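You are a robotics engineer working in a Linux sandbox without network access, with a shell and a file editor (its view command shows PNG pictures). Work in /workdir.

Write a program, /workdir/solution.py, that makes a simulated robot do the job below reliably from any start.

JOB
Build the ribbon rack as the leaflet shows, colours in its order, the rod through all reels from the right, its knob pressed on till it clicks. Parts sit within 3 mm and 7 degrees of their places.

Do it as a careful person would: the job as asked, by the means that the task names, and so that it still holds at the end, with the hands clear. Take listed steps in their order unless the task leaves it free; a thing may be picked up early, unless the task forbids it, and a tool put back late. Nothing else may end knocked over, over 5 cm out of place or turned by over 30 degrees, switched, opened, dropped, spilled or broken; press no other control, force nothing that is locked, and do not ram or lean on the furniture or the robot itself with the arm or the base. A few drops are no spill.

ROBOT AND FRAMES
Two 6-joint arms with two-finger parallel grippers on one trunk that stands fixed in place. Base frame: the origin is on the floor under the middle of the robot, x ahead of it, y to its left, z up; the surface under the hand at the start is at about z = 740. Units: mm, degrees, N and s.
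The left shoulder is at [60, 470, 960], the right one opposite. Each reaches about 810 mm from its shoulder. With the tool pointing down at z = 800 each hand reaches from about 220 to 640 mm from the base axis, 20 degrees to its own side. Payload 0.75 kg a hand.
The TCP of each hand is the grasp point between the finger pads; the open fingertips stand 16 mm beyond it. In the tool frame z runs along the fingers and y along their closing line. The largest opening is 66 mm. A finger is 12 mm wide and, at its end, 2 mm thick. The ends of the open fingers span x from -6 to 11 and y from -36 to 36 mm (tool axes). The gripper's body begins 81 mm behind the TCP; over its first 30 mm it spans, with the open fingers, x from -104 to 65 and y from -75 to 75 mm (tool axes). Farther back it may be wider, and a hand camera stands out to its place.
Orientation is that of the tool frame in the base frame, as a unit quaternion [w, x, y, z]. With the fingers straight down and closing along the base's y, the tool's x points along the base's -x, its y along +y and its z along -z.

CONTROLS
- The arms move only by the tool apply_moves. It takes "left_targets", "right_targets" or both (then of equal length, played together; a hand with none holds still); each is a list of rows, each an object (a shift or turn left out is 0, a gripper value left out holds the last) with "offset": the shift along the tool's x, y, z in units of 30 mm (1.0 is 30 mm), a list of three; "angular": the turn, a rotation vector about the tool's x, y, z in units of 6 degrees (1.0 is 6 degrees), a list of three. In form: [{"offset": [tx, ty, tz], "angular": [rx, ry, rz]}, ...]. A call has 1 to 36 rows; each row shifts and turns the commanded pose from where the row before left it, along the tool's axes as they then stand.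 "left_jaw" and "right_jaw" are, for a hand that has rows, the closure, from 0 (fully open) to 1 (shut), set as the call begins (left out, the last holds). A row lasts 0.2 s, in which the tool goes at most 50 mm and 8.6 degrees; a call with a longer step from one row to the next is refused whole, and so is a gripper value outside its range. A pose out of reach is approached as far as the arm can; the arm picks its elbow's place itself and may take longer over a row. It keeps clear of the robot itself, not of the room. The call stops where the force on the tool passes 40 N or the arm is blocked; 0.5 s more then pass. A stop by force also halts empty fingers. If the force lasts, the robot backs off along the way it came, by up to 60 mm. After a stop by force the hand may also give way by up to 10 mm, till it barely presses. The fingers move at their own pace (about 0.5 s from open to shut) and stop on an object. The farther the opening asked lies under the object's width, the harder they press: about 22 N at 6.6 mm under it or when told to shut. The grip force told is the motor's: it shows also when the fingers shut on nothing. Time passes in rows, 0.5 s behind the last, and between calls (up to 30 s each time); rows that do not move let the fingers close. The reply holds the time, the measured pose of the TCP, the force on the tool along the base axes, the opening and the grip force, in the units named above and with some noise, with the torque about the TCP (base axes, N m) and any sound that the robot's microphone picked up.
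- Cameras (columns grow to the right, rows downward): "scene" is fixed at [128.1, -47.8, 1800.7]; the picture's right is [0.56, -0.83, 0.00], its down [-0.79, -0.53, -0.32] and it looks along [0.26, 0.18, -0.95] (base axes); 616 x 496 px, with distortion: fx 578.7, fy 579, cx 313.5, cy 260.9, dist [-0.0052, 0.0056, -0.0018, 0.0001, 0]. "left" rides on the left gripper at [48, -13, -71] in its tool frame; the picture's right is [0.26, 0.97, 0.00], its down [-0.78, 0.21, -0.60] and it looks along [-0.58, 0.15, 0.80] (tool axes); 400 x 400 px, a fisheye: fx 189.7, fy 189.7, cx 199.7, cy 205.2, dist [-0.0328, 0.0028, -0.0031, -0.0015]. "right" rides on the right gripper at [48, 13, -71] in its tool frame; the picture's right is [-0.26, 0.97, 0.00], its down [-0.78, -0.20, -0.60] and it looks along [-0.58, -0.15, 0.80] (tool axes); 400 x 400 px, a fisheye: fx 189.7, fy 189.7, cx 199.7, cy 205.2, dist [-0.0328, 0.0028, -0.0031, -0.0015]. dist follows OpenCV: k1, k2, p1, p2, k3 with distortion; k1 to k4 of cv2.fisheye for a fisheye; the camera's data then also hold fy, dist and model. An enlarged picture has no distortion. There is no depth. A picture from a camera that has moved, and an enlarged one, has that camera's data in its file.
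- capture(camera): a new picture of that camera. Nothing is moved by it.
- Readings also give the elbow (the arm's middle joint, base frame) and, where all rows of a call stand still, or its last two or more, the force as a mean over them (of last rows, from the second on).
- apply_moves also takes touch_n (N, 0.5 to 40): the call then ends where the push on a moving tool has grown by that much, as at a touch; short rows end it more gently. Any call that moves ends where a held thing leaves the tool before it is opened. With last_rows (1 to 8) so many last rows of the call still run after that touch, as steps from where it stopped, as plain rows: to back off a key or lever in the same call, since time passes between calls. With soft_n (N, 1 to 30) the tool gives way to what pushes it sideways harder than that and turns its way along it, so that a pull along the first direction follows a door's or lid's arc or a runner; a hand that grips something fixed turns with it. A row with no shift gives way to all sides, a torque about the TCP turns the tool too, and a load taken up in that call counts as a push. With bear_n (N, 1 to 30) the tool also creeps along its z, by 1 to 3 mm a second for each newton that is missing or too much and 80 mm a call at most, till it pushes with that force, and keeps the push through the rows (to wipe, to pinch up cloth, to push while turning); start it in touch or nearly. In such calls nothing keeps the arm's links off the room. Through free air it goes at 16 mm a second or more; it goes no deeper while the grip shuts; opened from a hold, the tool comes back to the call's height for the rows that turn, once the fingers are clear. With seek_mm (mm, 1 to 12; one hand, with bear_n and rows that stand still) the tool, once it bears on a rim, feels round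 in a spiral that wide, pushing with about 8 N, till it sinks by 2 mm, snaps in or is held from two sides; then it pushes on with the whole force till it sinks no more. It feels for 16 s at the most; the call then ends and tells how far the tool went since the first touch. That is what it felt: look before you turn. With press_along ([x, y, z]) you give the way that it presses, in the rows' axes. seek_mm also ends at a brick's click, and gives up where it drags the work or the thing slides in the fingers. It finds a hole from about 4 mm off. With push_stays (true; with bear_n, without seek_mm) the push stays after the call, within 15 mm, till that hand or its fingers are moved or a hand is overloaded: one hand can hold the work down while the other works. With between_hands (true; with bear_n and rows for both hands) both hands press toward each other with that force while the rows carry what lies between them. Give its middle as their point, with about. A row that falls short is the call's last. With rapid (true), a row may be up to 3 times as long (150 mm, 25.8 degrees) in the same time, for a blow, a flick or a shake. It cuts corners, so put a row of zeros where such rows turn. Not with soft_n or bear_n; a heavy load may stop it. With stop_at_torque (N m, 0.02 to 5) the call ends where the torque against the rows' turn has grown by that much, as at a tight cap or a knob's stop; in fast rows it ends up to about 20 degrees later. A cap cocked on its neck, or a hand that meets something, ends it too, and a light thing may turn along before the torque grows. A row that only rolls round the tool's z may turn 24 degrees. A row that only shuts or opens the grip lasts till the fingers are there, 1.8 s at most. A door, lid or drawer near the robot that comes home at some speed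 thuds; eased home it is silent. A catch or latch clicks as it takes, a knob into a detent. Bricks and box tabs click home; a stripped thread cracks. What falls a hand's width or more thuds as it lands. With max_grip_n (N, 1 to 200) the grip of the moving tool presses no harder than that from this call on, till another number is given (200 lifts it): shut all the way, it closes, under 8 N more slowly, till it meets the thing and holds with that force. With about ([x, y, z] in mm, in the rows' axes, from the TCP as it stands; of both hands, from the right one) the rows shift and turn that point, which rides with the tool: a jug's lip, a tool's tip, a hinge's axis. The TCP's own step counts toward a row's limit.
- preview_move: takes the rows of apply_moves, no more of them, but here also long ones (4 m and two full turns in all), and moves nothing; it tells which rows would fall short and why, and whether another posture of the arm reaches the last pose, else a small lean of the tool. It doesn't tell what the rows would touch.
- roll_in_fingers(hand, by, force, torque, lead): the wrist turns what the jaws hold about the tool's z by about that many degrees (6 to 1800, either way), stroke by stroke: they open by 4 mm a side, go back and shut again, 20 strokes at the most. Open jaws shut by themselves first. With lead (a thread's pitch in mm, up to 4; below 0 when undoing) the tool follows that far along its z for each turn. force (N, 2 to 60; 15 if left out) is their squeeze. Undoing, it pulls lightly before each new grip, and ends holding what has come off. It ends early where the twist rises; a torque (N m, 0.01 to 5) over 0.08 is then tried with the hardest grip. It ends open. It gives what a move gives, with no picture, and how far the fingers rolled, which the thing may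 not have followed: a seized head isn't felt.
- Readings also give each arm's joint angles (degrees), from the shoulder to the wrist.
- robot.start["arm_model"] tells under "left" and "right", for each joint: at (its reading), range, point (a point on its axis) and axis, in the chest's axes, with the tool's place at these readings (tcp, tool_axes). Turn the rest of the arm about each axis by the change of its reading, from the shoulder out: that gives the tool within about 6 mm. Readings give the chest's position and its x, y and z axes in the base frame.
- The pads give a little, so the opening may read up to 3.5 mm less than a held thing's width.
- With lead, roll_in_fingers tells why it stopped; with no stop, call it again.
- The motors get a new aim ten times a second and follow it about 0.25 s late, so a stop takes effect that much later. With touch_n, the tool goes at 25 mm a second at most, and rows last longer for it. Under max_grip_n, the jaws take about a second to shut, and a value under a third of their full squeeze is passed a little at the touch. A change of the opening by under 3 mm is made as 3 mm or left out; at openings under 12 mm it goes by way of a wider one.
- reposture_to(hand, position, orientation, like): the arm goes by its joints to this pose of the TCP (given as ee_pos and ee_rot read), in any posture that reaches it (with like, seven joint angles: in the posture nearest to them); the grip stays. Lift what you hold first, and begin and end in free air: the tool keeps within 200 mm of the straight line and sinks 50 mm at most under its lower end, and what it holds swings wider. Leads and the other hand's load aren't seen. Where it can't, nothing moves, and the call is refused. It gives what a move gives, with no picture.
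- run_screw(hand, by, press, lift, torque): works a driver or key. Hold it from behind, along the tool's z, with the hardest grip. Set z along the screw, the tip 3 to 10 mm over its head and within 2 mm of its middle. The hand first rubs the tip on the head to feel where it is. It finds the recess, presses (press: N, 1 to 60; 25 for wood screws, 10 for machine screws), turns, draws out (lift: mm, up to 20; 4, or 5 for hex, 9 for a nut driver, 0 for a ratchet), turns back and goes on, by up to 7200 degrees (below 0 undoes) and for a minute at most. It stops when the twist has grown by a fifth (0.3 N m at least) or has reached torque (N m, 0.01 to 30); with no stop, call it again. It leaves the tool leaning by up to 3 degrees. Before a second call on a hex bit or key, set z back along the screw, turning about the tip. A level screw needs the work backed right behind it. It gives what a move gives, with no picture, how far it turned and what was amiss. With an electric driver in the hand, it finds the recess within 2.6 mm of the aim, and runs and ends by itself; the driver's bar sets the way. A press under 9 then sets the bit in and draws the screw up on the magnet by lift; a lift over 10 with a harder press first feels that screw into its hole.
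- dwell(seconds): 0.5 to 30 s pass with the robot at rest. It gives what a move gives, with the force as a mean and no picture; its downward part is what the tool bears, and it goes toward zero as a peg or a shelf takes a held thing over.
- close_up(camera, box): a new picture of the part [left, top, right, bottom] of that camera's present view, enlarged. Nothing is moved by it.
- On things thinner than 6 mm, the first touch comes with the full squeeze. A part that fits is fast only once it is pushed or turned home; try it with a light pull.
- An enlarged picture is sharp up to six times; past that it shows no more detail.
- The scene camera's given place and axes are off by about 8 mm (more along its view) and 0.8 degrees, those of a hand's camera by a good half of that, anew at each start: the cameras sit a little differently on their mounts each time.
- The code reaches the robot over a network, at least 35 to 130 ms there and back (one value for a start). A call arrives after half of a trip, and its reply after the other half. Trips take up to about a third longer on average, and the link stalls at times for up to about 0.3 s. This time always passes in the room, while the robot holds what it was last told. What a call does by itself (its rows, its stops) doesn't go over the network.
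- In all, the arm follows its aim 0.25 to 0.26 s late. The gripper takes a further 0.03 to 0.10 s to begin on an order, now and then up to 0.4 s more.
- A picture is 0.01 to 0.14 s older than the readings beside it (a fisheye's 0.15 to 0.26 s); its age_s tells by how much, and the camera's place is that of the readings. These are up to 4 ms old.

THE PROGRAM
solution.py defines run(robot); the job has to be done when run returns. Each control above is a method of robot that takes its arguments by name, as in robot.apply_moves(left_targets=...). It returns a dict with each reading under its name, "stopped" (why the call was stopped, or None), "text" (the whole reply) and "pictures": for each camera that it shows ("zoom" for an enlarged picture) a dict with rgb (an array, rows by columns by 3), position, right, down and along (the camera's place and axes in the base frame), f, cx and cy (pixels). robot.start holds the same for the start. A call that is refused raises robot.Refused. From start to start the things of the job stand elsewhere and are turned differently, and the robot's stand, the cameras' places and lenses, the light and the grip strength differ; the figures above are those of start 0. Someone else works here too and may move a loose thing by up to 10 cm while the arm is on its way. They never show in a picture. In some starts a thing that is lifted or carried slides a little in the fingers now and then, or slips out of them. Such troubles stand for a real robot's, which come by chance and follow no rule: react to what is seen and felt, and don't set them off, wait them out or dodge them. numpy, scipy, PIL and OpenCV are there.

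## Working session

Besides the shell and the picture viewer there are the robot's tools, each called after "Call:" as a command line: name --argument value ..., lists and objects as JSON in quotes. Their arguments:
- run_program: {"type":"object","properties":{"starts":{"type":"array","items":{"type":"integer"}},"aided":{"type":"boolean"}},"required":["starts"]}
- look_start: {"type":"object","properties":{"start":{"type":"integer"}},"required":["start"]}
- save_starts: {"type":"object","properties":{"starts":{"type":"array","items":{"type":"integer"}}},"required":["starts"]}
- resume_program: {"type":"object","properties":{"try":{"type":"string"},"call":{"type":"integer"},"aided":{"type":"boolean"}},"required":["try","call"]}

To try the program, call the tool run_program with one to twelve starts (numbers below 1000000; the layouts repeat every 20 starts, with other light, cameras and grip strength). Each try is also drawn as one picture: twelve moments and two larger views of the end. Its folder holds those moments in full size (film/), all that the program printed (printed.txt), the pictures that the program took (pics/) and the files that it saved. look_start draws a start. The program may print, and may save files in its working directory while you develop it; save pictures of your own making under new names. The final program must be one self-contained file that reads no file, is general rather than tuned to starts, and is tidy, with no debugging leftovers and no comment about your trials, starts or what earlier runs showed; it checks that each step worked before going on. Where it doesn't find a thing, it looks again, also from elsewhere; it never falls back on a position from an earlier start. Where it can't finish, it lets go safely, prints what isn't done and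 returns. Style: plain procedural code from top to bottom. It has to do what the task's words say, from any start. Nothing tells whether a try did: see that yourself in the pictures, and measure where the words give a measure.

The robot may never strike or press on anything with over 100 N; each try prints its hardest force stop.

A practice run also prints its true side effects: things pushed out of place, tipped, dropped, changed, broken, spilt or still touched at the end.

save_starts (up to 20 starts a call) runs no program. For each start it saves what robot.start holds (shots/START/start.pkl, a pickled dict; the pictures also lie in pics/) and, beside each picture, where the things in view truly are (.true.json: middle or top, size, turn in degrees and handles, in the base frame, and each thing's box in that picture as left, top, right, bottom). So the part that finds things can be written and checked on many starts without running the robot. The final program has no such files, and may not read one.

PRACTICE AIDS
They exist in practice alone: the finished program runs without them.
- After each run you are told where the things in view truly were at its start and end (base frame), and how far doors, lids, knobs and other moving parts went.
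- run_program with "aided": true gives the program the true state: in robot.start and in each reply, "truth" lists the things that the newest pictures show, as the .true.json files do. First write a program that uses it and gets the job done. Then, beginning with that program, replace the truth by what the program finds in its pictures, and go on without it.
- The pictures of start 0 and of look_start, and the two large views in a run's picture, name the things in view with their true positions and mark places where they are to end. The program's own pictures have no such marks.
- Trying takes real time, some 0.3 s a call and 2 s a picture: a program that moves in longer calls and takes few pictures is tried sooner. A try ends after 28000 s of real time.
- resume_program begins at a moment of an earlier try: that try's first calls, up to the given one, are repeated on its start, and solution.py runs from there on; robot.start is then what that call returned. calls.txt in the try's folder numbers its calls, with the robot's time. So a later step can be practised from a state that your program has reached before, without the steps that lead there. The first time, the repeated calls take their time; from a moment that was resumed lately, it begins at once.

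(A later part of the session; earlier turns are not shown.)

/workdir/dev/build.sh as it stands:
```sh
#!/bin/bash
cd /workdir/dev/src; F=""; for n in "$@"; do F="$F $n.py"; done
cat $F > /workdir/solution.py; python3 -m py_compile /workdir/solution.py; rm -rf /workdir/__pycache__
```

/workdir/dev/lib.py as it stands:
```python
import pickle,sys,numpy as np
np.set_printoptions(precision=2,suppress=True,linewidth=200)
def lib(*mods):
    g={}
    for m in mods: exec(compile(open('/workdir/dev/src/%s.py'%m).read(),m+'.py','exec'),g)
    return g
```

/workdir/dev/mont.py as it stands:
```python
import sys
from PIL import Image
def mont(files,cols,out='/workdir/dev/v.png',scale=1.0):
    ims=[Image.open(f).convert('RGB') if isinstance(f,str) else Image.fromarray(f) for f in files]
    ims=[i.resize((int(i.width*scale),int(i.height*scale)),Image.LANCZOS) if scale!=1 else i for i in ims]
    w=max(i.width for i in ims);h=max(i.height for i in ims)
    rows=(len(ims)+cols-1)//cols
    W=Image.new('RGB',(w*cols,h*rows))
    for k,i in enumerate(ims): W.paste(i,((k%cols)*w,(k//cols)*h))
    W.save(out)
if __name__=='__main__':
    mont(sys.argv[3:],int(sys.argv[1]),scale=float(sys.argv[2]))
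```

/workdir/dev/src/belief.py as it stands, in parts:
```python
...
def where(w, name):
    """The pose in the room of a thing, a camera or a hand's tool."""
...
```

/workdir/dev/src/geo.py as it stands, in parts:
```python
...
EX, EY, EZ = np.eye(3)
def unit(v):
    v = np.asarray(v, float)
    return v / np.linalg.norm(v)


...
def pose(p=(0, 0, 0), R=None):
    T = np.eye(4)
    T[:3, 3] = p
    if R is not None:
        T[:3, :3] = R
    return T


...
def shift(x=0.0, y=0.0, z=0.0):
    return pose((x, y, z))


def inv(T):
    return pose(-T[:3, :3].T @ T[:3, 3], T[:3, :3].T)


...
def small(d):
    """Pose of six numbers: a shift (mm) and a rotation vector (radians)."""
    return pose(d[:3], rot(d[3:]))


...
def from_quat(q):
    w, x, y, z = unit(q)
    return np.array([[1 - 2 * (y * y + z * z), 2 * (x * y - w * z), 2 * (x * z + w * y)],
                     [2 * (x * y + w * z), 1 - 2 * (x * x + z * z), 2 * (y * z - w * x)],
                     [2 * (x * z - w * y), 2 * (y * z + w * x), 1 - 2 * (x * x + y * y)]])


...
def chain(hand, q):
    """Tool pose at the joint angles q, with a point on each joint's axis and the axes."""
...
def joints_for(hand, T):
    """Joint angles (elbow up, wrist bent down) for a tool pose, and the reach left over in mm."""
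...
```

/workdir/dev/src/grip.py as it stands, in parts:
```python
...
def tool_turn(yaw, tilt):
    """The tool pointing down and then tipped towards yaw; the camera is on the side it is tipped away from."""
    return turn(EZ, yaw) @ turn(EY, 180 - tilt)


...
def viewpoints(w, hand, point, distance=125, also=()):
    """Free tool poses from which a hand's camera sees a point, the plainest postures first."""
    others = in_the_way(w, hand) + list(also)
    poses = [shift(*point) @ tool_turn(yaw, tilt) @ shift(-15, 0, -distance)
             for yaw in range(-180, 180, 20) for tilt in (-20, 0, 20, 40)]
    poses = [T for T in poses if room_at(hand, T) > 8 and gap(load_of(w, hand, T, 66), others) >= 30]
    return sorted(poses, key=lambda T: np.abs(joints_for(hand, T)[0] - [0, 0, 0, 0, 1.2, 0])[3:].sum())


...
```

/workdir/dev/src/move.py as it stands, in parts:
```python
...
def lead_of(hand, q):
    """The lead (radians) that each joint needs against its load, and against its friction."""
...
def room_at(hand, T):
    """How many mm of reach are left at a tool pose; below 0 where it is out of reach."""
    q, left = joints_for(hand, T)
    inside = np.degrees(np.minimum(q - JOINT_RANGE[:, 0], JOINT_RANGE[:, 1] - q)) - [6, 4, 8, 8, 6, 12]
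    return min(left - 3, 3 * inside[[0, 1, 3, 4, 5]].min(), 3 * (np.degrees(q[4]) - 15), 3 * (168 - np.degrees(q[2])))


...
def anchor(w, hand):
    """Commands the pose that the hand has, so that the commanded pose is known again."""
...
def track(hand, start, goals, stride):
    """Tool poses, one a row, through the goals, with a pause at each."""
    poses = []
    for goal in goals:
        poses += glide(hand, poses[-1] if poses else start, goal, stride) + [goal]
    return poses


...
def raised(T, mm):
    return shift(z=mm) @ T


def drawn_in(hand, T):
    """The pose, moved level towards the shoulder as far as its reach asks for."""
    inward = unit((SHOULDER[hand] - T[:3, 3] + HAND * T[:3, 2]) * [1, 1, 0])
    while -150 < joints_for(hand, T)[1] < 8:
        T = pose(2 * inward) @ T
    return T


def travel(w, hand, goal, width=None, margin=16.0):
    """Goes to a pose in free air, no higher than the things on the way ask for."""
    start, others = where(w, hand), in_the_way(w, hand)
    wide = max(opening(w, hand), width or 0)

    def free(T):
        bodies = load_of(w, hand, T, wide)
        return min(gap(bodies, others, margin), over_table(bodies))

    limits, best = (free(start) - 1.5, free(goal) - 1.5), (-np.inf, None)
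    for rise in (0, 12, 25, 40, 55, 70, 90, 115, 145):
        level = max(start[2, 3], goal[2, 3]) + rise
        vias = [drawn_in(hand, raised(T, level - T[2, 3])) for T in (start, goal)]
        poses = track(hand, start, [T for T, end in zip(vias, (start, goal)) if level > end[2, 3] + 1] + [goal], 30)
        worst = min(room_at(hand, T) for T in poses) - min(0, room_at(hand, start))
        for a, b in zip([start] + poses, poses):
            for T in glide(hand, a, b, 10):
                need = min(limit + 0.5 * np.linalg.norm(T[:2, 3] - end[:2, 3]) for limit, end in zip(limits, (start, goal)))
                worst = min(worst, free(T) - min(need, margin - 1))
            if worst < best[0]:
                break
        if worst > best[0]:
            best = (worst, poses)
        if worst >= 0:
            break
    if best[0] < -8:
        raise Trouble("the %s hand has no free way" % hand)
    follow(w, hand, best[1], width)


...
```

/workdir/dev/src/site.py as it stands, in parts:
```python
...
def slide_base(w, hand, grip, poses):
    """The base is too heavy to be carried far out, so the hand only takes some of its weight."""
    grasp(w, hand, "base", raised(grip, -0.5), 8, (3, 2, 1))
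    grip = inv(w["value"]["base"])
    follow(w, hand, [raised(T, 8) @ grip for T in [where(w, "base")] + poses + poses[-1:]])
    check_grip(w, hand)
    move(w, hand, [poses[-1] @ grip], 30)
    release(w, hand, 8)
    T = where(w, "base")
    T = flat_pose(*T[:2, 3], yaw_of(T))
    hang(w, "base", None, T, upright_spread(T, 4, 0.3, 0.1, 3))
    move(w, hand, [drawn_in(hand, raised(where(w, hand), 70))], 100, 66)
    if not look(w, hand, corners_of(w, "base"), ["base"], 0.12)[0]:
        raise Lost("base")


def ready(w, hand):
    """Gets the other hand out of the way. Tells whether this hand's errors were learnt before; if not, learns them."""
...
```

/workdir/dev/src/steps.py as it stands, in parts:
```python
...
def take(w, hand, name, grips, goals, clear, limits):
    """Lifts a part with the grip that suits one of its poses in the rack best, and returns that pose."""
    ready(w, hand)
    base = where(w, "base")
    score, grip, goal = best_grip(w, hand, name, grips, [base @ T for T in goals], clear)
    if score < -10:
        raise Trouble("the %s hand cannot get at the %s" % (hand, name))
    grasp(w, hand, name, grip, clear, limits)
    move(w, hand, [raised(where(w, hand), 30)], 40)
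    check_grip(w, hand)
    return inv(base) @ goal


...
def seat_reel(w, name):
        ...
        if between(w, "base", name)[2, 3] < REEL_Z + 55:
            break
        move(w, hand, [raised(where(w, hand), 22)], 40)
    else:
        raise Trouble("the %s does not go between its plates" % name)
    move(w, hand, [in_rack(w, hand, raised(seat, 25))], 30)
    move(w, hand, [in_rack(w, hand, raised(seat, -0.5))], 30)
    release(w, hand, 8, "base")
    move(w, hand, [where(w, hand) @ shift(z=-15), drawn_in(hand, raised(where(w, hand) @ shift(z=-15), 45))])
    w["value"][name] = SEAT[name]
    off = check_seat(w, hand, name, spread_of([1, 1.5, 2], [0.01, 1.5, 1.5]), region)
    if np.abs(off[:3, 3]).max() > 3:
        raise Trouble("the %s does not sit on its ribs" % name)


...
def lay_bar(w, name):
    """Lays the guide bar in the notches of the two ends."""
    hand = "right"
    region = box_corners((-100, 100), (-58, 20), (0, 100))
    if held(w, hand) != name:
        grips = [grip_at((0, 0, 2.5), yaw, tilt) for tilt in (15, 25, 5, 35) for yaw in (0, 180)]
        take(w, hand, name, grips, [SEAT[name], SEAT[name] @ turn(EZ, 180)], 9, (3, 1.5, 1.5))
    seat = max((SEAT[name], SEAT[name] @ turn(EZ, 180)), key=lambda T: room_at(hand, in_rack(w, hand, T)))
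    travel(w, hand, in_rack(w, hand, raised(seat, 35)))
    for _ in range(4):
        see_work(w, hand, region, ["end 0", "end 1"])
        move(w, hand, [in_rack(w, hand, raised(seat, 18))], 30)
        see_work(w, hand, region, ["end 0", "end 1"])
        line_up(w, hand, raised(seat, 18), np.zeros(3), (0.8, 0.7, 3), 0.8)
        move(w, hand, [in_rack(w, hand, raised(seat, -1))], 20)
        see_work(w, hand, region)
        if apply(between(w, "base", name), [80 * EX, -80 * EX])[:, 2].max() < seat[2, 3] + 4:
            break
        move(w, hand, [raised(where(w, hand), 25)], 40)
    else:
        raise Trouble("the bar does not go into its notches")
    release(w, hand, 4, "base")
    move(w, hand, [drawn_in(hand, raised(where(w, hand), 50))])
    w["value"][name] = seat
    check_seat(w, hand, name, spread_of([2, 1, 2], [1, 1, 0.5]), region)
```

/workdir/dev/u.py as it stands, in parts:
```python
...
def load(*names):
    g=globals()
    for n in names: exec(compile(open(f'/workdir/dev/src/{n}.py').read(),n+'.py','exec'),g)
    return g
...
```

```bash
cd /workdir/dev; cut -c1-170 ../runs/013_start8/log.txt; cat > t_fr.py <<'EOF'
from lib import *
g=lib('geo','shape','parts','fit','belief','room','move'); globals().update(g)
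def series(run,hand):
    c=pickle.load(open('/workdir/runs/%s/calls.pkl'%run,'rb'))['calls']; aim=None; out=[]; last=None
    for k,(n,a,r) in enumerate(c):
        if isinstance(r,str): continue
        if n=='reposture_to' and a['hand']==hand: aim=pose(a['position'],from_quat(a['orientation']))
        elif n=='apply_moves' and hand+'_targets' in a and aim is not None:
            path=[joints_for(hand,aim)[0]]
            for row in a[hand+'_targets']:
                aim=aim@small(np.r_[np.array(row['offset'])*30,np.radians(np.array(row.get('angular',[0,0,0]))*6)]); path.append(joints_for(hand,aim)[0])
            T=pose(r[hand+'_ee_pos'],from_quat(r[hand+'_ee_rot'])); q=joints_for(hand,T)[0]
            _,pts,ax=chain(hand,q); J=np.hstack([np.cross(ax,T[:3,3]-pts)/1000,ax])
            tau=-J@np.r_[r[hand+'_force'],r[hand+'_wrist_torque']]
            sag,fr=lead_of(hand,q)
            out.append(dict(k=k+1,q=np.degrees(q),dq=np.degrees(q-last) if last is not None else np.zeros(6),lead=np.degrees(path[-1]-q-sag),fr=np.degrees(fr),sag=np.degrees(sag),tau=tau,path=np.degrees(path),w=r[hand+'_grip_width'],gf=r[hand+'_grip_force'],jr=np.array(r[hand+'_joint angles'])[[0,1,3,4,5,6]]))
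            last=q
    return out
if __name__=='__main__':
    for s in series(sys.argv[1],sys.argv[2]):
        if int(sys.argv[3])<=s['k']<=int(sys.argv[4]): print(s['k'],'q',s['q'][:5].round(1),'dq',s['dq'][:5],'lead',s['lead'][:5],'fr',s['fr'][1:3],'tau',s['tau'][:3])
EOF
python3 t_fr.py 012_start15 left 166 204
```

```text
[3]   move left at [437.3 -39.6 889.1] miss [ 0.7   0.43 -0.  ] [0.15 0.01 0.17] F [0.0, -1.1, -2.1] w 66.0
[4]   match left left n 122 m 0.82 odd 2.6 chg [-3.49 -3.73  3.92  0.03  0.1   0.12] sd [0.06 0.07 0.18 0.17 0.16 0.14] 0.3s
[5]   travel left at [464.6 295.6 880.5] miss [-1.02 -0.72 -0.49] [ 0.02  0.11 -0.08] room 129 w 66.0 5.1s
[6]   match left stand n 562 m 0.74 odd 6.6 chg [17.45  1.46  0.11  0.59 -4.15  4.88] sd [0.1  0.13 0.25 0.41 0.2  0.07] 0.3s
[7]   travel left at [397.  344.2 861.9] miss [-0.22  0.12 -1.54] [ 0.3  -0.06  0.15] room 11 w 66.0 3.3s
[8]   match left stand n 721 m 0.64 odd 14.6 chg [-10.43  -2.84   0.17   0.42   0.53   0.94] sd [0.1  0.18 0.19 0.22 0.13 0.1 ] 0.3s
[9]   travel left at [380.8 300.2 861.4] miss [-0.27 -0.18 -1.  ] [ 0.29  0.42 -0.03] room 32 w 66.0 5.6s
[10]   match left stand n 742 m 0.64 odd 4.5 chg [ 4.18  0.23  1.44  0.45 -0.36 -0.11] sd [0.11 0.2  0.19 0.21 0.13 0.12] 0.3s
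[12]   travel left at [514.3 324.2 861.4] miss [-0.06 -0.68 -0.98] [-0.12 -0.35 -0.08] room 15 w 66.0 10.5s
[13]   match left stand n 710 m 0.60 odd 3.0 chg [-0.52 -0.21 -1.29 -0.02 -0.54 -0.04] sd [0.09 0.21 0.18 0.22 0.12 0.11] 0.3s
[13] STEP rod
[14]   jaw left None 66.0 0.0
[14] TROUBLE Trouble('the left hand has no free way')
167 q [  3.6  14.8 130.   -7.3  40.7] dq [-0.31  7.39  1.76 -1.62 -9.34] lead [-0.23  0.27  0.99 -0.47 -0.72] fr [0.51 0.3 ] tau [0.09 0.74 0.37]
169 q [  3.6  14.8 130.3  -7.3  40.5] dq [-0.03  0.05  0.32  0.01 -0.21] lead [-0.19  0.21  0.89 -0.48 -0.51] fr [0.51 0.3 ] tau [0.09 0.53 0.39]
170 q [  3.6  14.9 130.3  -7.8  40.4] dq [ 0.02  0.1   0.03 -0.49 -0.04] lead [-0.21  0.11  0.86  0.   -0.47] fr [0.51 0.3 ] tau [0.17 0.74 0.39]
171 q [  3.5  10.3 129.   -6.   46.3] dq [-0.13 -4.63 -1.31  1.83  5.92] lead [ 0.07 -0.94  0.05 -0.33  0.14] fr [0.49 0.33] tau [ 0.14 -0.69 -0.67]
172 q [-42.5  53.3  37.8  -2.9  87.4] dq [-46.02  43.01 -91.23   3.07  41.09] lead [-0.24  0.5   0.77  0.02 -0.71] fr [0.9  0.46] tau [-0.2  -0.97 -1.59]
174 q [-42.6  52.7  40.8  -2.8  84.6] dq [-0.02 -0.58  2.96  0.06 -2.84] lead [-0.39 -0.62  1.6  -0.16 -1.05] fr [0.89 0.46] tau [0.04 0.54 1.13]
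176 q [-43.   53.8  41.5  -2.8  84.1] dq [-0.39  1.12  0.78  0.01 -0.53] lead [-0.23  0.52  0.82 -0.18 -0.53] fr [0.9  0.46] tau [-0.06 -0.27 -0.59]
177 q [-42.9  54.   41.   -2.9  84.3] dq [ 0.01  0.13 -0.5  -0.12  0.27] lead [-0.24 -1.17  1.32 -0.05 -0.8 ] fr [0.9  0.46] tau [ 0.1  -0.28  0.61]
178 q [-42.9  54.   41.   -2.9  84.4] dq [ 0.   -0.01 -0.03  0.    0.03] lead [-0.24 -1.33  1.34 -0.05 -0.83] fr [0.9  0.46] tau [-0.37 -0.22  0.5 ]
179 q [-42.9  53.8  41.2  -3.   84.2] dq [-0.   -0.13  0.2  -0.01 -0.18] lead [-0.23 -1.36  1.14 -0.04 -0.65] fr [0.9  0.46] tau [-0.05 -0.02  0.88]
180 q [-43.   53.3  43.1  -2.9  81.4] dq [-0.08 -0.51  1.85  0.09 -2.73] lead [ 0.02 -0.38  1.72  0.06 -1.03] fr [0.9  0.46] tau [0.29 3.69 2.69]
182 q [-43.   52.9  39.8  -2.7  85.2] dq [ 0.06 -0.46 -3.31  0.13  3.76] lead [-0.05 -0.9  -0.46  0.09  0.17] fr [0.9  0.46] tau [-0.25 -0.93 -0.3 ]
184 q [-42.9  52.7  41.2  -2.6  84.3] dq [ 0.02 -0.15  1.43  0.14 -0.95] lead [-0.03 -0.67  1.35 -0.12 -0.84] fr [0.89 0.46] tau [-0.06 -0.15  0.75]
186 q [-42.9  53.9  41.1  -2.6  84.3] dq [ 0.05  1.19 -0.06 -0.01  0.03] lead [-0.07  0.02  1.4  -0.11 -0.87] fr [0.9  0.46] tau [ 0.7  -0.37 -0.92]
187 q [-42.9  54.1  39.5  -2.6  84.4] dq [-0.01  0.21 -1.63  0.    0.16] lead [-0.15 -0.19  1.13 -0.11 -1.02] fr [0.9  0.46] tau [-0.24 -0.77 -1.42]
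188 q [-42.9  54.   39.8  -2.7  84.2] dq [-0.01 -0.12  0.27 -0.13 -0.26] lead [-0.21 -0.08  1.62  0.01 -0.77] fr [0.9  0.46] tau [0.09 0.32 0.53]
189 q [-42.9  53.9  41.4  -2.6  83.7] dq [ 0.01 -0.14  1.63  0.09 -0.46] lead [-0.26 -0.7   0.91 -0.08 -0.31] fr [0.9  0.46] tau [ 0.02 -0.11  0.26]
190 q [-42.9  53.9  41.3  -2.7  84. ] dq [ 0.04  0.04 -0.11 -0.09  0.32] lead [-0.35 -0.97  1.02  0.02 -0.62] fr [0.9  0.46] tau [-0.24 -0.38 -0.42]
191 q [-42.9  53.9  41.3  -2.7  84.1] dq [-0.01 -0.04  0.01  0.    0.02] lead [-0.41 -1.21  1.01  0.02 -0.65] fr [0.9  0.46] tau [0.7  0.37 1.48]
192 q [-42.9  53.9  40.9  -2.7  84.4] dq [-0.02  0.08 -0.43  0.    0.34] lead [-0.46 -1.56  1.44  0.01 -0.99] fr [0.9  0.46] tau [ 0.11 -1.31 -0.8 ]
193 q [-43.1  53.9  39.8  -2.6  84.2] dq [-0.25 -0.02 -1.02  0.13 -0.25] lead [-0.26 -1.54  0.61 -0.11 -0.74] fr [0.9  0.46] tau [ 0.31 -1.32 -0.51]
194 q [-42.9  53.   43.6  -2.9  81. ] dq [ 0.19 -0.88  3.75 -0.3  -3.16] lead [ 0.08 -0.27  1.37 -0.19 -0.75] fr [0.89 0.46] tau [0.17 1.29 1.28]
196 q [-42.8  53.1  39.7  -3.   84.9] dq [ 0.19  0.04 -3.91 -0.09  3.88] lead [-0.14 -1.56  0.5   0.19 -0.18] fr [0.9  0.46] tau [-0.11 -1.07 -0.38]
198 q [-42.8  52.9  41.5  -2.7  83.9] dq [ 0.   -0.2   1.85  0.29 -0.99] lead [-0.22 -0.9   1.1   0.08 -0.48] fr [0.89 0.46] tau [0.01 0.35 1.31]
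200 q [-42.8  52.9  41.9  -2.5  83.9] dq [-0.08  0.01  0.39  0.16  0.04] lead [-0.32 -0.91  1.04 -0.08 -0.52] fr [0.89 0.46] tau [ 0.6  -0.02  0.3 ]
201 q [-43.   52.9  41.9  -2.5  84. ] dq [-0.13 -0.04 -0.02  0.    0.05] lead [-0.37 -0.87  1.07 -0.08 -0.57] fr [0.89 0.46] tau [-0.13 -0.26 -0.18]
202 q [-43.   52.9  41.8  -2.5  84. ] dq [-0.01  0.03 -0.09 -0.    0.07] lead [-0.44 -0.9   1.16 -0.08 -0.64] fr [0.89 0.46] tau [-0.23 -0.22  0.14]
203 q [-43.   52.9  41.8  -2.5  84. ] dq [-0.08 -0.01  0.   -0.    0.  ] lead [-0.44 -0.89  1.19 -0.08 -0.65] fr [0.89 0.46] tau [ 0.03 -0.3   0.03]
204 q [-42.9  54.1  43.9  -2.8  81. ] dq [ 0.19  1.26  2.09 -0.23 -3.09] lead [-0.06  0.4   1.14 -0.24 -0.72] fr [0.9  0.45] tau [0.3  0.45 0.24]
```

```bash
cd /workdir/dev; cat > t_fr2.py <<'EOF'
from t_fr import *
K=np.array([4,4.3,3.8,1.2,2.1,.5])
for run in sys.argv[2:]:
    S=series(run,sys.argv[1]); im=np.full((900,1500,3),255,np.uint8)
    for s in S:
        e=s['lead']-s['tau']/K*[1,1,1,1,1,0]
        T,pts,ax=chain(sys.argv[1],np.radians(s['q'])); d=np.radians(e[:3])@np.cross(ax[:3],pts[3]-pts[:3])
        r=unit((pts[3]-pts[0])*[1,1,0]); t=np.cross(EZ,r)
        x=int(s['k']*4.5)
        for row,vals,sc in ((150,(d@r,d@t,d[2]),20),(450,(e[1]+e[2]+e[4],e[3],e[5]),100),(800,(s['q'][2],s['q'][0],s['w']),1)):
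            cv2.line(im,(0,row),(1500,row),(200,200,200))
            for v,c in zip(vals,((0,0,255),(0,160,0),(255,0,0))): cv2.circle(im,(x,int(row-v*sc)),2,c,-1)
    cv2.imwrite('m%d.png'%sys.argv[2:].index(run),im)
EOF
python3 t_fr2.py left 012_start15 012_start8; python3 mont.py 1 0.8 m0.png m1.png
```

```text
(no output)
```

View /workdir/dev/v.png

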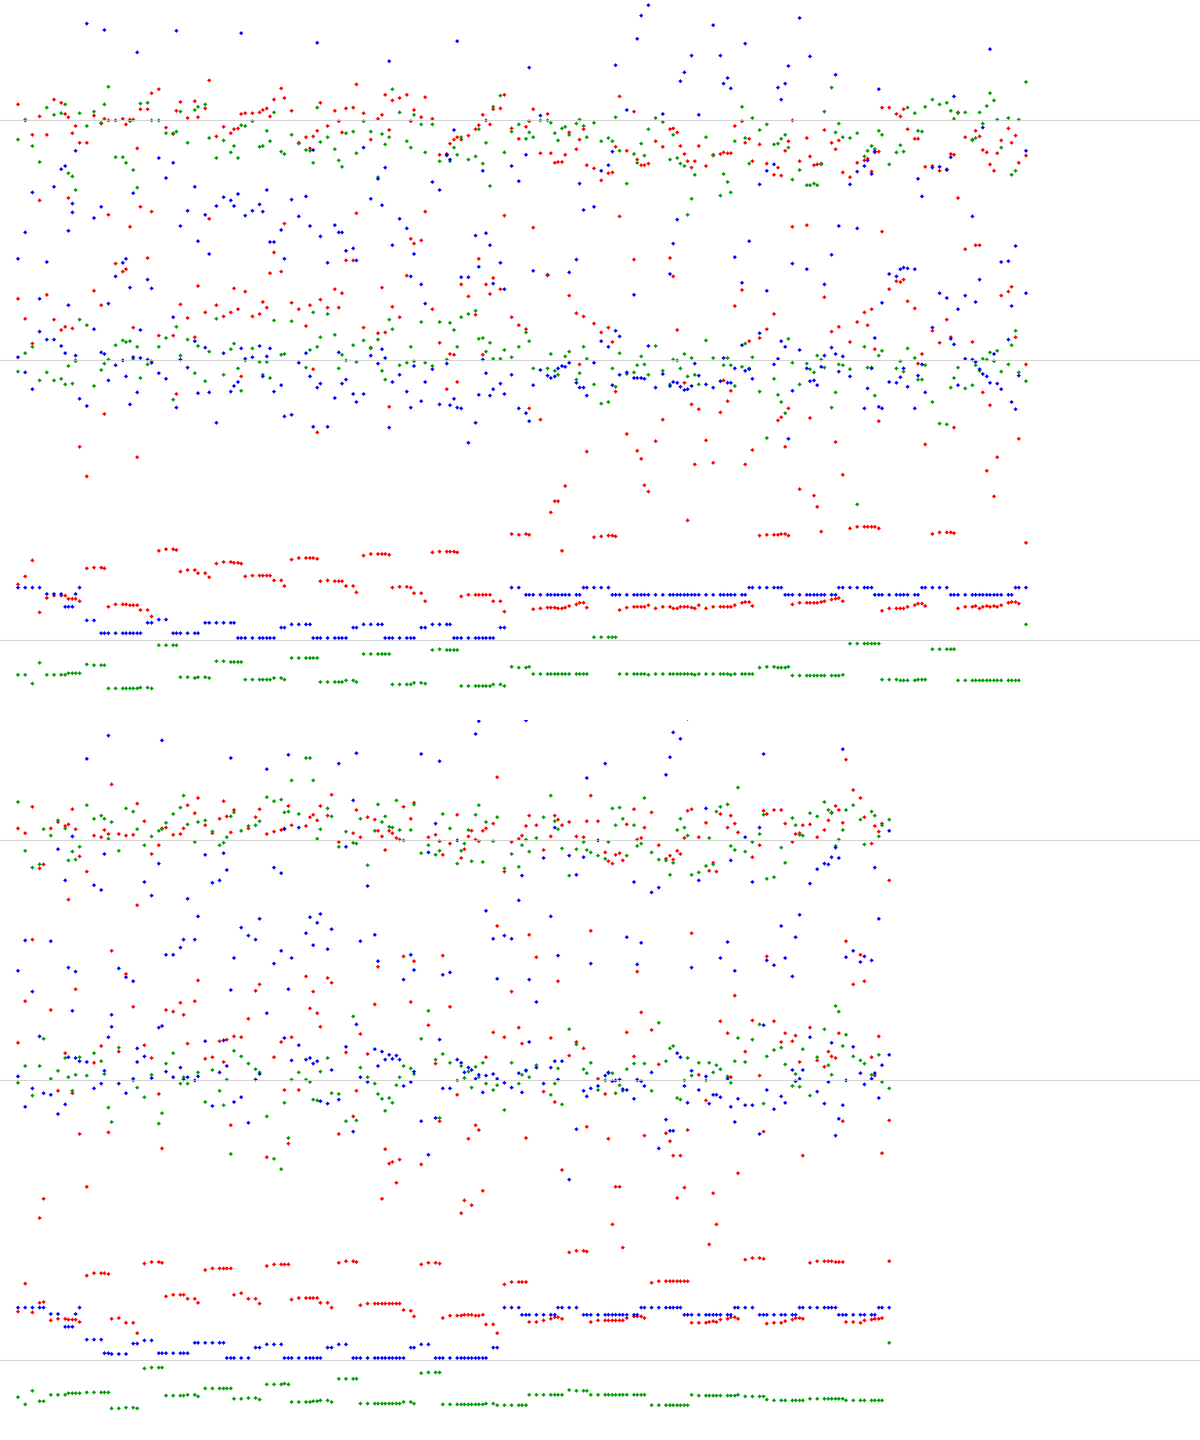

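```bash
cd /workdir/dev; cat > t_fr3.py <<'EOF'
from t_fr import *
hand=sys.argv[1]
def obs(S):
    out=[]
    for s in S:
        p=s['path']; 
        # final direction of each joint: last aim change over 0.15 deg counted backwards
        way=np.zeros(6)
        for j in range(6):
            d=p[-1,j]-p[::-1,j]; big=np.flatnonzero(np.abs(d)>0.25+2*s['fr'][j]*(len(p)>3))
            if len(big): way[j]=np.sign(d[big[0]])
        ok=(way!=0)&((np.sign(s['dq'])==way)&(np.abs(s['dq'])>.15)|(np.abs(p-p[-1]).max(0)>4))
        T,pts,ax=chain(hand,np.radians(s['q'])); J=np.vstack([np.cross(ax,T[:3,3]-pts).T,ax.T])
        out.append((s,ok,s['lead']-way*s['fr'],np.degrees(np.linalg.inv(J)),way))
    return out
runs=[obs(series(r,hand)) for r in sys.argv[2:]]
def test(qc,qr,qj,R,show=False):
    errs=[[] for _ in range(6)]; raw=[[] for _ in range(6)]
    for n,O in enumerate(runs):
        x=np.zeros(12); P=np.diag([1]*3+[np.radians(.1)**2]*3+[.05**2]*6); im=np.full((400,1500,3),255,np.uint8)
        for s,ok,z,Ji,way in O:
            P=P+np.diag([qc**2]*3+[np.radians(qr)**2]*3+[qj**2]*6)
            H=np.hstack([Ji,np.eye(6)])[ok]; inn=z[ok]-H@x
            for j,e,r in zip(np.flatnonzero(ok),inn,z[ok]): errs[j].append(e); raw[j].append(r)
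            S=H@P@H.T+np.diag(R[ok]**2)
            if ok.any() and inn@np.linalg.solve(S,inn)<25:
                G=P@H.T@np.linalg.inv(S); x=x+G@inn; P=P-G@H@P
            cv2.line(im,(0,200),(1500,200),(200,200,200))
            for v,c in zip(x[:3],((0,0,255),(0,160,0),(255,0,0))): cv2.circle(im,(int(s['k']*4.5),int(200-v*40)),2,c,-1)
        if show: cv2.imwrite('m%d.png'%n,im)
    f=lambda E:np.array([np.mean(np.minimum(np.abs(e),1)) for e in E])
    return f(errs),f(raw),[len(e) for e in errs]
R=np.array([.08,.2,.2,.2,.2,.2])
for qc in (0,.1,.2,.4,.8):
    for qr,qj in ((0,0),(.02,0),(0,.02),(.05,0),(0,.05)):
        print(qc,qr,qj,test(qc,qr,qj,R)[0].round(3).tolist())
print(test(.3,.02,0,R,True))
for j in (0,1,2,3,4,5):
  for O in runs:
    print(j,[(sg,np.median([z[j] for s,ok,z,Ji,way in O if ok[j] and way[j]==sg]).round(2)) for sg in (-1,1)],end=' ')
  print()
EOF
python3 t_fr3.py left 012_start15 012_start8 011_start8; python3 mont.py 1 0.8 m0.png m1.png m2.png
```

```text
0 0 0 [0.123, 0.241, 0.345, 0.237, 0.288, 0.318]
0 0.02 0 [0.12, 0.235, 0.314, 0.247, 0.271, 0.317]
0 0 0.02 [0.121, 0.234, 0.315, 0.232, 0.259, 0.316]
0 0.05 0 [0.123, 0.234, 0.312, 0.267, 0.273, 0.324]
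0 0 0.05 [0.131, 0.246, 0.319, 0.241, 0.262, 0.328]
0.1 0 0 [0.122, 0.234, 0.308, 0.229, 0.26, 0.31]
0.1 0.02 0 [0.126, 0.236, 0.314, 0.24, 0.268, 0.318]
0.1 0 0.02 [0.125, 0.239, 0.314, 0.228, 0.261, 0.307]
0.1 0.05 0 [0.127, 0.238, 0.313, 0.257, 0.278, 0.329]
0.1 0 0.05 [0.138, 0.259, 0.32, 0.234, 0.267, 0.322]
0.2 0 0 [0.127, 0.242, 0.32, 0.227, 0.264, 0.312]
0.2 0.02 0 [0.129, 0.241, 0.322, 0.234, 0.269, 0.32]
0.2 0 0.02 [0.132, 0.249, 0.324, 0.222, 0.262, 0.312]
0.2 0.05 0 [0.128, 0.242, 0.323, 0.25, 0.279, 0.33]
0.2 0 0.05 [0.141, 0.259, 0.332, 0.229, 0.27, 0.32]
0.4 0 0 [0.131, 0.265, 0.339, 0.228, 0.278, 0.318]
0.4 0.02 0 [0.13, 0.259, 0.338, 0.233, 0.279, 0.325]
0.4 0 0.02 [0.133, 0.265, 0.341, 0.225, 0.278, 0.321]
0.4 0.05 0 [0.132, 0.261, 0.337, 0.247, 0.288, 0.335]
0.4 0 0.05 [0.141, 0.281, 0.349, 0.229, 0.283, 0.328]
0.8 0 0 [0.147, 0.281, 0.361, 0.23, 0.302, 0.334]
0.8 0.02 0 [0.148, 0.28, 0.362, 0.231, 0.301, 0.335]
0.8 0 0.02 [0.151, 0.286, 0.365, 0.226, 0.301, 0.332]
0.8 0.05 0 [0.144, 0.29, 0.364, 0.245, 0.305, 0.343]
0.8 0 0.05 [0.154, 0.3, 0.37, 0.231, 0.305, 0.336]
(array([0.13, 0.25, 0.33, 0.23, 0.27, 0.32]), array([0.13, 0.27, 0.41, 0.26, 0.34, 0.34]), [137, 230, 308, 206, 298, 229])
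0 [(-1, np.float64(-0.06)), (1, np.float64(-0.08))] 0 [(-1, np.float64(0.12)), (1, np.float64(0.0))] 0 [(-1, np.float64(0.02)), (1, np.float64(-0.02))] 
1 [(-1, np.float64(-0.3)), (1, np.float64(-0.09))] 1 [(-1, np.float64(-0.22)), (1, np.float64(-0.01))] 1 [(-1, np.float64(-0.05)), (1, np.float64(0.1))] 
2 [(-1, np.float64(0.36)), (1, np.float64(0.43))] 2 [(-1, np.float64(-0.34)), (1, np.float64(-0.24))] 2 [(-1, np.float64(-0.18)), (1, np.float64(-0.08))] 
3 [(-1, np.float64(0.12)), (1, np.float64(-0.08))] 3 [(-1, np.float64(0.11)), (1, np.float64(-0.03))] 3 [(-1, np.float64(0.21)), (1, np.float64(0.19))] 
4 [(-1, np.float64(-0.36)), (1, np.float64(-0.27))] 4 [(-1, np.float64(0.22)), (1, np.float64(0.32))] 4 [(-1, np.float64(-0.03)), (1, np.float64(0.07))] 
5 [(-1, np.float64(-0.11)), (1, np.float64(-0.16))] 5 [(-1, np.float64(0.08)), (1, np.float64(-0.16))] 5 [(-1, np.float64(-0.15)), (1, np.float64(-0.24))] 
```

View /workdir/dev/v.png

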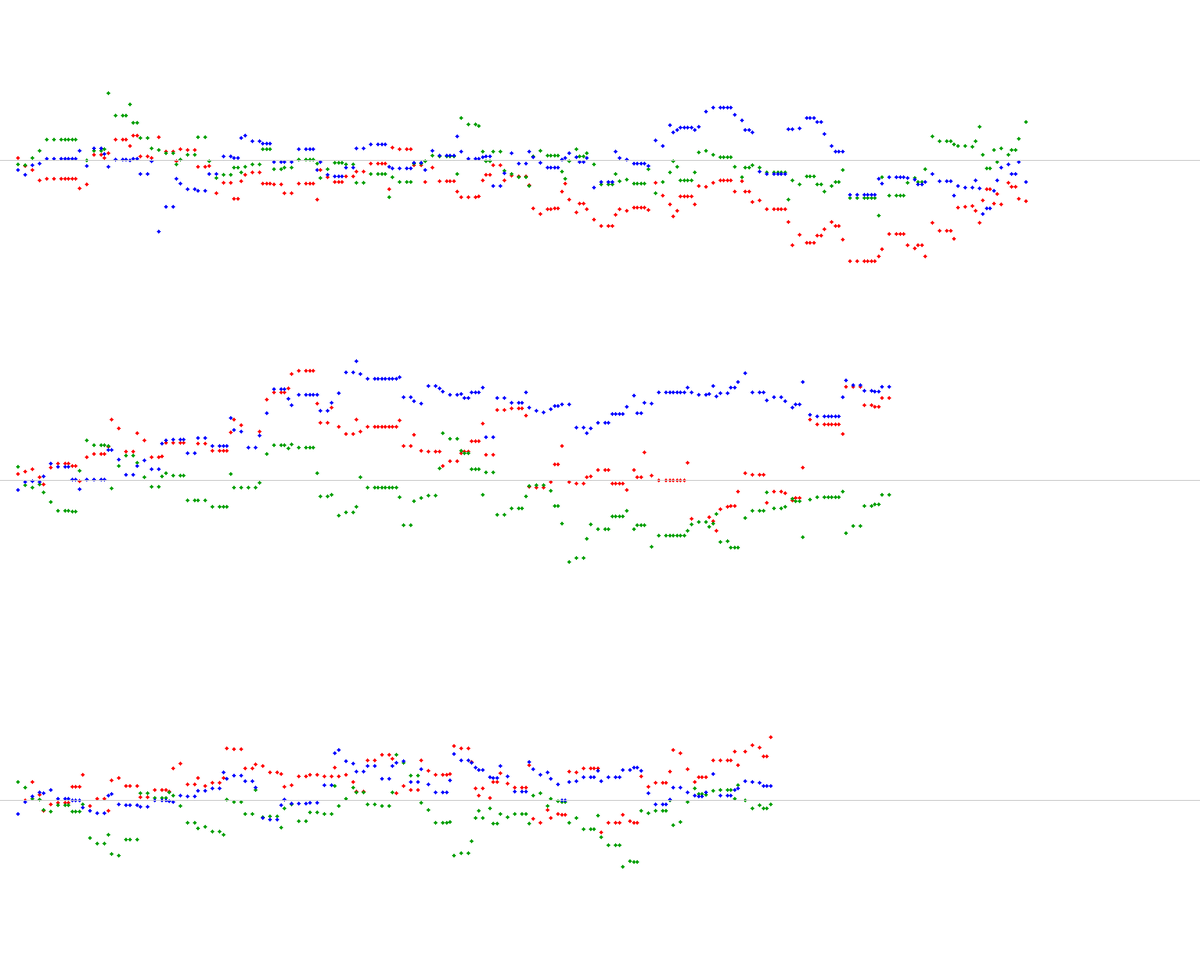

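```bash
cd /workdir/dev; cat > t_tr.py <<'EOF'
from lib import *
g=lib('geo','shape','parts','fit','belief','room','move','grip','site','truth','steps'); globals().update(g)
w=pickle.load(open('/workdir/runs/013_start8/w_14.pkl','rb')); w['reply']={'left_grip_width':66,'right_grip_width':66}
h='left'; start=where(w,h); goal=shift(215, 530, 1060) @ tool_turn(20, 0)
print(np.degrees(joints_for(h,start)[0]),np.degrees(joints_for(h,goal)[0]))
via=drawn_in(h,raised(start,1060-start[2,3]))
for T in track(h,start,[via,goal],30): print(T[:3,3].round(),np.degrees(joints_for(h,T)[0]).round(),round(room_at(h,T)))
EOF
python3 t_tr.py
```

```text
[-10.19  59.19  39.78 -20.89 115.66 146.01] [ 21.16 -36.97 122.35  -0.    94.62   1.16]
[508. 324. 891.] [-10.  55.  42. -21. 117. 145.] 8
[502. 325. 919.] [-10.  52.  43. -22. 119. 144.] 2
[496. 326. 947.] [-10.  49.  43. -22. 122. 143.] -6
[489. 328. 976.] [-10.  47.  42. -23. 125. 142.] -15
[ 483.  329. 1004.] [-10.  45.  40. -24. 129. 140.] -26
[ 477.  330. 1032.] [-10.  44.  37. -26. 133. 137.] -38
[ 471.  331. 1060.] [-10.  44.  31. -28. 137. 134.] -52
[ 471.  331. 1060.] [-10.  44.  31. -28. 137. 134.] -52
[ 460.  334. 1060.] [-10.  37.  43. -26. 131. 130.] -34
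[ 450.  338. 1060.] [ -9.  32.  51. -24. 127. 125.] -20
[ 440.  343. 1060.] [ -9.  28.  58. -23. 123. 119.] -8
[ 430.  348. 1060.] [ -8.  24.  64. -23. 119. 113.] 2
[ 420.  353. 1060.] [ -8.  20.  69. -22. 116. 107.] 11
[ 411.  359. 1060.] [ -7.  16.  74. -21. 113. 100.] 20
[ 401.  365. 1060.] [ -7.  13.  78. -20. 111.  94.] 27
[ 391.  372. 1060.] [ -6.  10.  82. -19. 109.  88.] 34
[ 381.  379. 1060.] [ -5.   6.  86. -18. 107.  81.] 40
[ 371.  386. 1060.] [ -5.   3.  89. -17. 105.  75.] 46
[ 361.  394. 1060.] [ -4.   0.  93. -16. 103.  69.] 51
[ 351.  403. 1060.] [ -3.  -3.  96. -15. 101.  62.] 56
[ 341.  412. 1060.] [ -2.  -6.  99. -14. 100.  56.] 60
[ 330.  421. 1060.] [ -1.  -9. 102. -13.  99.  50.] 63
[ 320.  431. 1060.] [  0. -12. 105. -12.  98.  44.] 66
[ 309.  441. 1060.] [  2. -15. 107. -11.  97.  38.] 68
[ 298.  451. 1060.] [  3. -18. 109.  -9.  97.  32.] 70
[ 287.  461. 1060.] [  5. -21. 112.  -8.  96.  27.] 72
[ 276.  472. 1060.] [  7. -23. 114.  -7.  96.  22.] 73
[ 264.  483. 1060.] [  9. -26. 116.  -5.  95.  17.] 74
[ 252.  495. 1060.] [ 11. -29. 118.  -4.  95.  12.] 75
[ 240.  506. 1060.] [ 14. -32. 119.  -3.  95.   8.] 75
[ 228.  518. 1060.] [ 17. -34. 121.  -1.  95.   4.] 75
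[ 215.  530. 1060.] [ 21. -37. 122.   0.  95.   1.] 76
[ 215.  530. 1060.] [ 21. -37. 122.  -0.  95.   1.] 76
```

```bash
cd /workdir/dev/src; python3 - <<'EOF'
s=open('move.py').read()
s=s.replace('''def travel(w''','''def lifted(hand, T, mm):
    """The pose raised by so many mm, or by as many as the arm allows."""
    poses = (drawn_in(hand, raised(T, z)) for z in np.linspace(mm, 0, 12))
    return next((U for U in poses if room_at(hand, U) > 0), T)


def travel(w''')
s=s.replace("vias = [drawn_in(hand, raised(T, level - T[2, 3])) for T in (start, goal)]","vias = [lifted(hand, T, level - T[2, 3]) for T in (start, goal)]")
s=s.replace("[T for T, end in zip(vias, (start, goal)) if level > end[2, 3] + 1]","[T for T, end in zip(vias, (start, goal)) if T[2, 3] > end[2, 3] + 1]")
open('move.py','w').write(s)
s=open('grip.py').read()
s=s.replace("poses = [T for T in poses if room_at(hand, T) > 8 and gap","poses = [T for T in poses if min(room_at(hand, T), room_at(hand, raised(T, 30))) > 8 and gap")
open('grip.py','w').write(s)
s=open('site.py').read()
s=s.replace("drawn_in(hand, raised(where(w, hand), 70))","lifted(hand, where(w, hand), 70)")
open('site.py','w').write(s)
s=open('steps.py').read()
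s=s.replace("drawn_in(hand, raised(where(w, hand), 50))","lifted(hand, where(w, hand), 50)")
s=s.replace("drawn_in(hand, raised(where(w, hand) @ shift(z=-15), 45))","lifted(hand, where(w, hand) @ shift(z=-15), 45)")
s=s.replace('''    ready(w, hand)
    base = where(w, "base")
    score''','''    ready(w, hand)
    anchor(w, hand)
    base = where(w, "base")
    score''')
open('steps.py','w').write(s)
EOF
cd ..; ./build.sh geo shape parts fit belief room move grip site truth steps x7 debug
```

```text
(no output)
```

Call:
resume_program --try "012_start8" --call 246

```text
start 8: the program ran to its end; ended at 440 s after 48 calls; force stops 0; side effects: rack rod is still touched; picture: runs/014_start8/film.png
truly, at the start (base frame, mm): ribbon rack base middle [482.0, -3.0, 752.0], turned -77.0 degrees; rack end middle [455.0, 400.0, 784.0], turned -93.0 degrees; rack divider middle [453.0, 360.0, 783.0], turned -93.0 degrees; rack divider middle [451.0, 320.0, 783.0], turned -93.0 degrees; rack divider middle [448.0, 280.0, 783.0], turned -93.0 degrees; rack divider middle [446.0, 240.0, 783.0], turned -93.0 degrees; rack end middle [444.0, 200.0, 784.0], turned -93.0 degrees; red satin reel middle [301.0, 101.0, 778.0], turned 96.0 degrees; yellow satin reel middle [286.0, 262.0, 778.0], turned 95.0 degrees; green satin reel middle [306.0, 47.0, 778.0], turned 96.0 degrees; blue satin reel middle [291.0, 208.0, 778.0], turned 95.0 degrees; purple satin reel middle [296.0, 155.0, 778.0], turned 95.0 degrees; reel rod middle [395.0, -376.0, 760.0], turned -16.0 degrees; guide bar middle [438.0, -203.0, 746.0], turned 153.0 degrees; rod knob middle [224.0, -87.0, 750.0], turned 75.0 degrees; reel cradle middle [296.0, 155.0, 747.0], turned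 -85.0 degrees
truly, at the end (base frame, mm): ribbon rack base middle [455.0, 18.0, 752.0], turned -109.0 degrees; rack end middle [482.0, 96.0, 786.0], turned -109.0 degrees; rack divider middle [450.0, -27.0, 785.0], turned -109.0 degrees; rack divider middle [460.0, 3.0, 785.0], turned -109.0 degrees; rack divider middle [470.0, 32.0, 785.0], turned -109.0 degrees; rack divider middle [480.0, 61.0, 785.0], turned -109.0 degrees; rack end middle [429.0, -55.0, 786.0], turned -109.0 degrees; red satin reel middle [485.0, 78.0, 790.0], turned -49.0 degrees; yellow satin reel middle [475.0, 49.0, 790.0], turned -139.0 degrees; green satin reel middle [465.0, 19.0, 790.0], turned -49.0 degrees; blue satin reel middle [455.0, -10.0, 790.0], turned -46.0 degrees; purple satin reel middle [445.0, -39.0, 790.0], turned -47.0 degrees; reel rod middle [463.0, 13.0, 792.0], turned -19.0 degrees; guide bar middle [438.0, -203.0, 746.0], turned 153.0 degrees; rod knob middle [224.0, -87.0, 750.0], turned 75.0 degrees; reel cradle middle [295.0, 154.0, 747.0], turned -84.0 degrees
TROUBLE Trouble('the camera does not show the rod in the fingers') 48
```

```bash
cd /workdir/runs; r=014_start8; sed -n '/jaw right 0/,$p' $r/log.txt | grep -v "match .* end" | cut -c1-165 | sed 's/ sd .*//'; ls $r/ov_00[34]*; python3 ../dev/mont.py 3 1.0 $(ls $r/ov_00[34]* | tail -7 | sed 4d)
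```

```text
[29]   jaw right 0 22.6 33.1
[30]   move right at [ 370.6 -466.1  799.3] miss [0.22 0.38 0.46] [ 0.17 -0.07  0.26] F [0.0, -0.6, -2.8] w 22.6
[31]   travel right at [ 351.3 -276.4  809.8] miss [2.91 1.27 2.5 ] [ 0.03 -0.2  -0.1 ] room 28 w 22.6 3.8s
[32]   travel left at [358.4   2.9 931.4] miss [0.8  0.37 1.02] [ 0.05 -0.15 -0.14] room 43 w 66.0 7.5s
[33]   match left base n 183 m 0.62 odd 2.3 chg [-3.9  -2.15 -0.48  0.01  0.42  1.2 ]
[33]   match left rod n 199 m 0.67 odd 4.2 chg [ 1.6  -4.85 -2.47 -0.13 -0.63 -1.27]
[33]   WORK rod [219.08 -10.48   6.54  -0.11  -0.87  -2.23]
[34]   match right base n 80 m 0.41 odd 6.0 chg [ 1.52  7.02 -0.97 -0.11  0.06 -1.11]
[34]   match right rod n 131 m 0.52 odd 3.2 chg [-0.78 -0.78 -0.03  0.01  0.27  0.13]
[35]   move right at [ 368.5 -254.3  801.4] miss [1.99 0.41 1.09] [ 0.26 -0.4   0.14] F [-3.3, -2.1, 0.2] w 22.6
[36]   match left base n 152 m 0.63 odd 3.3 chg [ 0.42  0.24  0.18 -0.07 -0.11  0.08]
[36]   match left rod n 183 m 0.67 odd 4.6 chg [ 0.89  1.18  0.75  0.03 -0.36 -0.41]
[36]   WORK rod [193.28  -1.02  -0.84  -0.3   -0.68  -0.61]
[37]   match right base n 67 m 0.50 odd 2.9 chg [ 0.1   1.43  0.11  0.08  0.14 -0.1 ]
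[37]   match right rod n 141 m 0.57 odd 17.9 chg [-1.01 -0.15 -0.96  0.01 -0.58  0.02]
[38]   settle right True 1 from [-2.42  0.31  4.04] [0.29 1.05 0.56] to [1.06 0.78 0.67] [0.02 0.4  0.1 ]
[39]   move right at [ 376.3 -237.8  802.3] miss [0.46 2.21 1.38] [ 0.3  -0.08  0.13] F [-2.9, -1.5, 0.6] w 22.6
[40]   match left base n 154 m 0.64 odd 0.1 chg [ 0.   -0.22 -0.07 -0.04 -0.02  0.01]
[40]   match left rod n 171 m 0.63 odd 2.6 chg [ 1.11  0.13 -0.54 -0.01 -0.32 -0.45]
[40]   WORK rod [175.08   0.28  -0.96   0.05  -0.6   -0.66]
[41]   match right base n 59 m 0.58 odd 2.1 chg [ 0.11  0.95 -0.01  0.01  0.14 -0.04]
[41]   match right rod n 147 m 0.57 odd 9.1 chg [-0.78 -0.08 -0.06 -0.   -0.07  0.57]
[42]   move right at [ 381.5 -222.4  802.1] miss [0.68 2.23 1.2 ] [ 0.13 -0.36  0.38] F [-1.9, -0.6, 0.3] w 22.6
[43]   move right at [ 389.5 -199.2  803.2] miss [0.45 2.76 0.98] [ 0.01 -0.25  0.43] F [-2.5, -1.4, -0.5] w 22.6
[44]   move right at [ 399.  -170.4  803.3] miss [0.36 3.45 1.04] [-0.07 -0.24  0.53] F [-2.7, -2.6, -1.0] w 22.6
[45]   move right at [ 409.6 -140.1  803.3] miss [-0.83  2.72  1.12] [ 0.13 -0.02  0.54] F [-3.4, -2.2, -0.4] w 22.6
[46]   move right at [ 419.9 -111.5  803.2] miss [-1.99  3.79  1.33] [-0.07  0.03  0.43] F [-2.3, -3.7, 3.0] w 22.6
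[47]   move right at [432.  -73.6 804. ] miss [-2.76  4.24  0.73] [0.03 0.12 0.7 ] F [-2.7, -3.8, 2.2] w 22.6
[48]   match left base n 199 m 0.67 odd 3.2 chg [ 0.15 -0.13  0.73  0.19  0.05 -0.06]
[48]   match left rod None
[48]   match left rod None
[48] TROUBLE Trouble('the camera does not show the rod in the fingers')
014_start8/ov_0033_l_5.jpg
014_start8/ov_0034_r_6.jpg
014_start8/ov_0036_l_0.jpg
014_start8/ov_0037_r_1.jpg
014_start8/ov_0040_l_2.jpg
014_start8/ov_0041_r_3.jpg
014_start8/ov_0048_l_4.jpg
```

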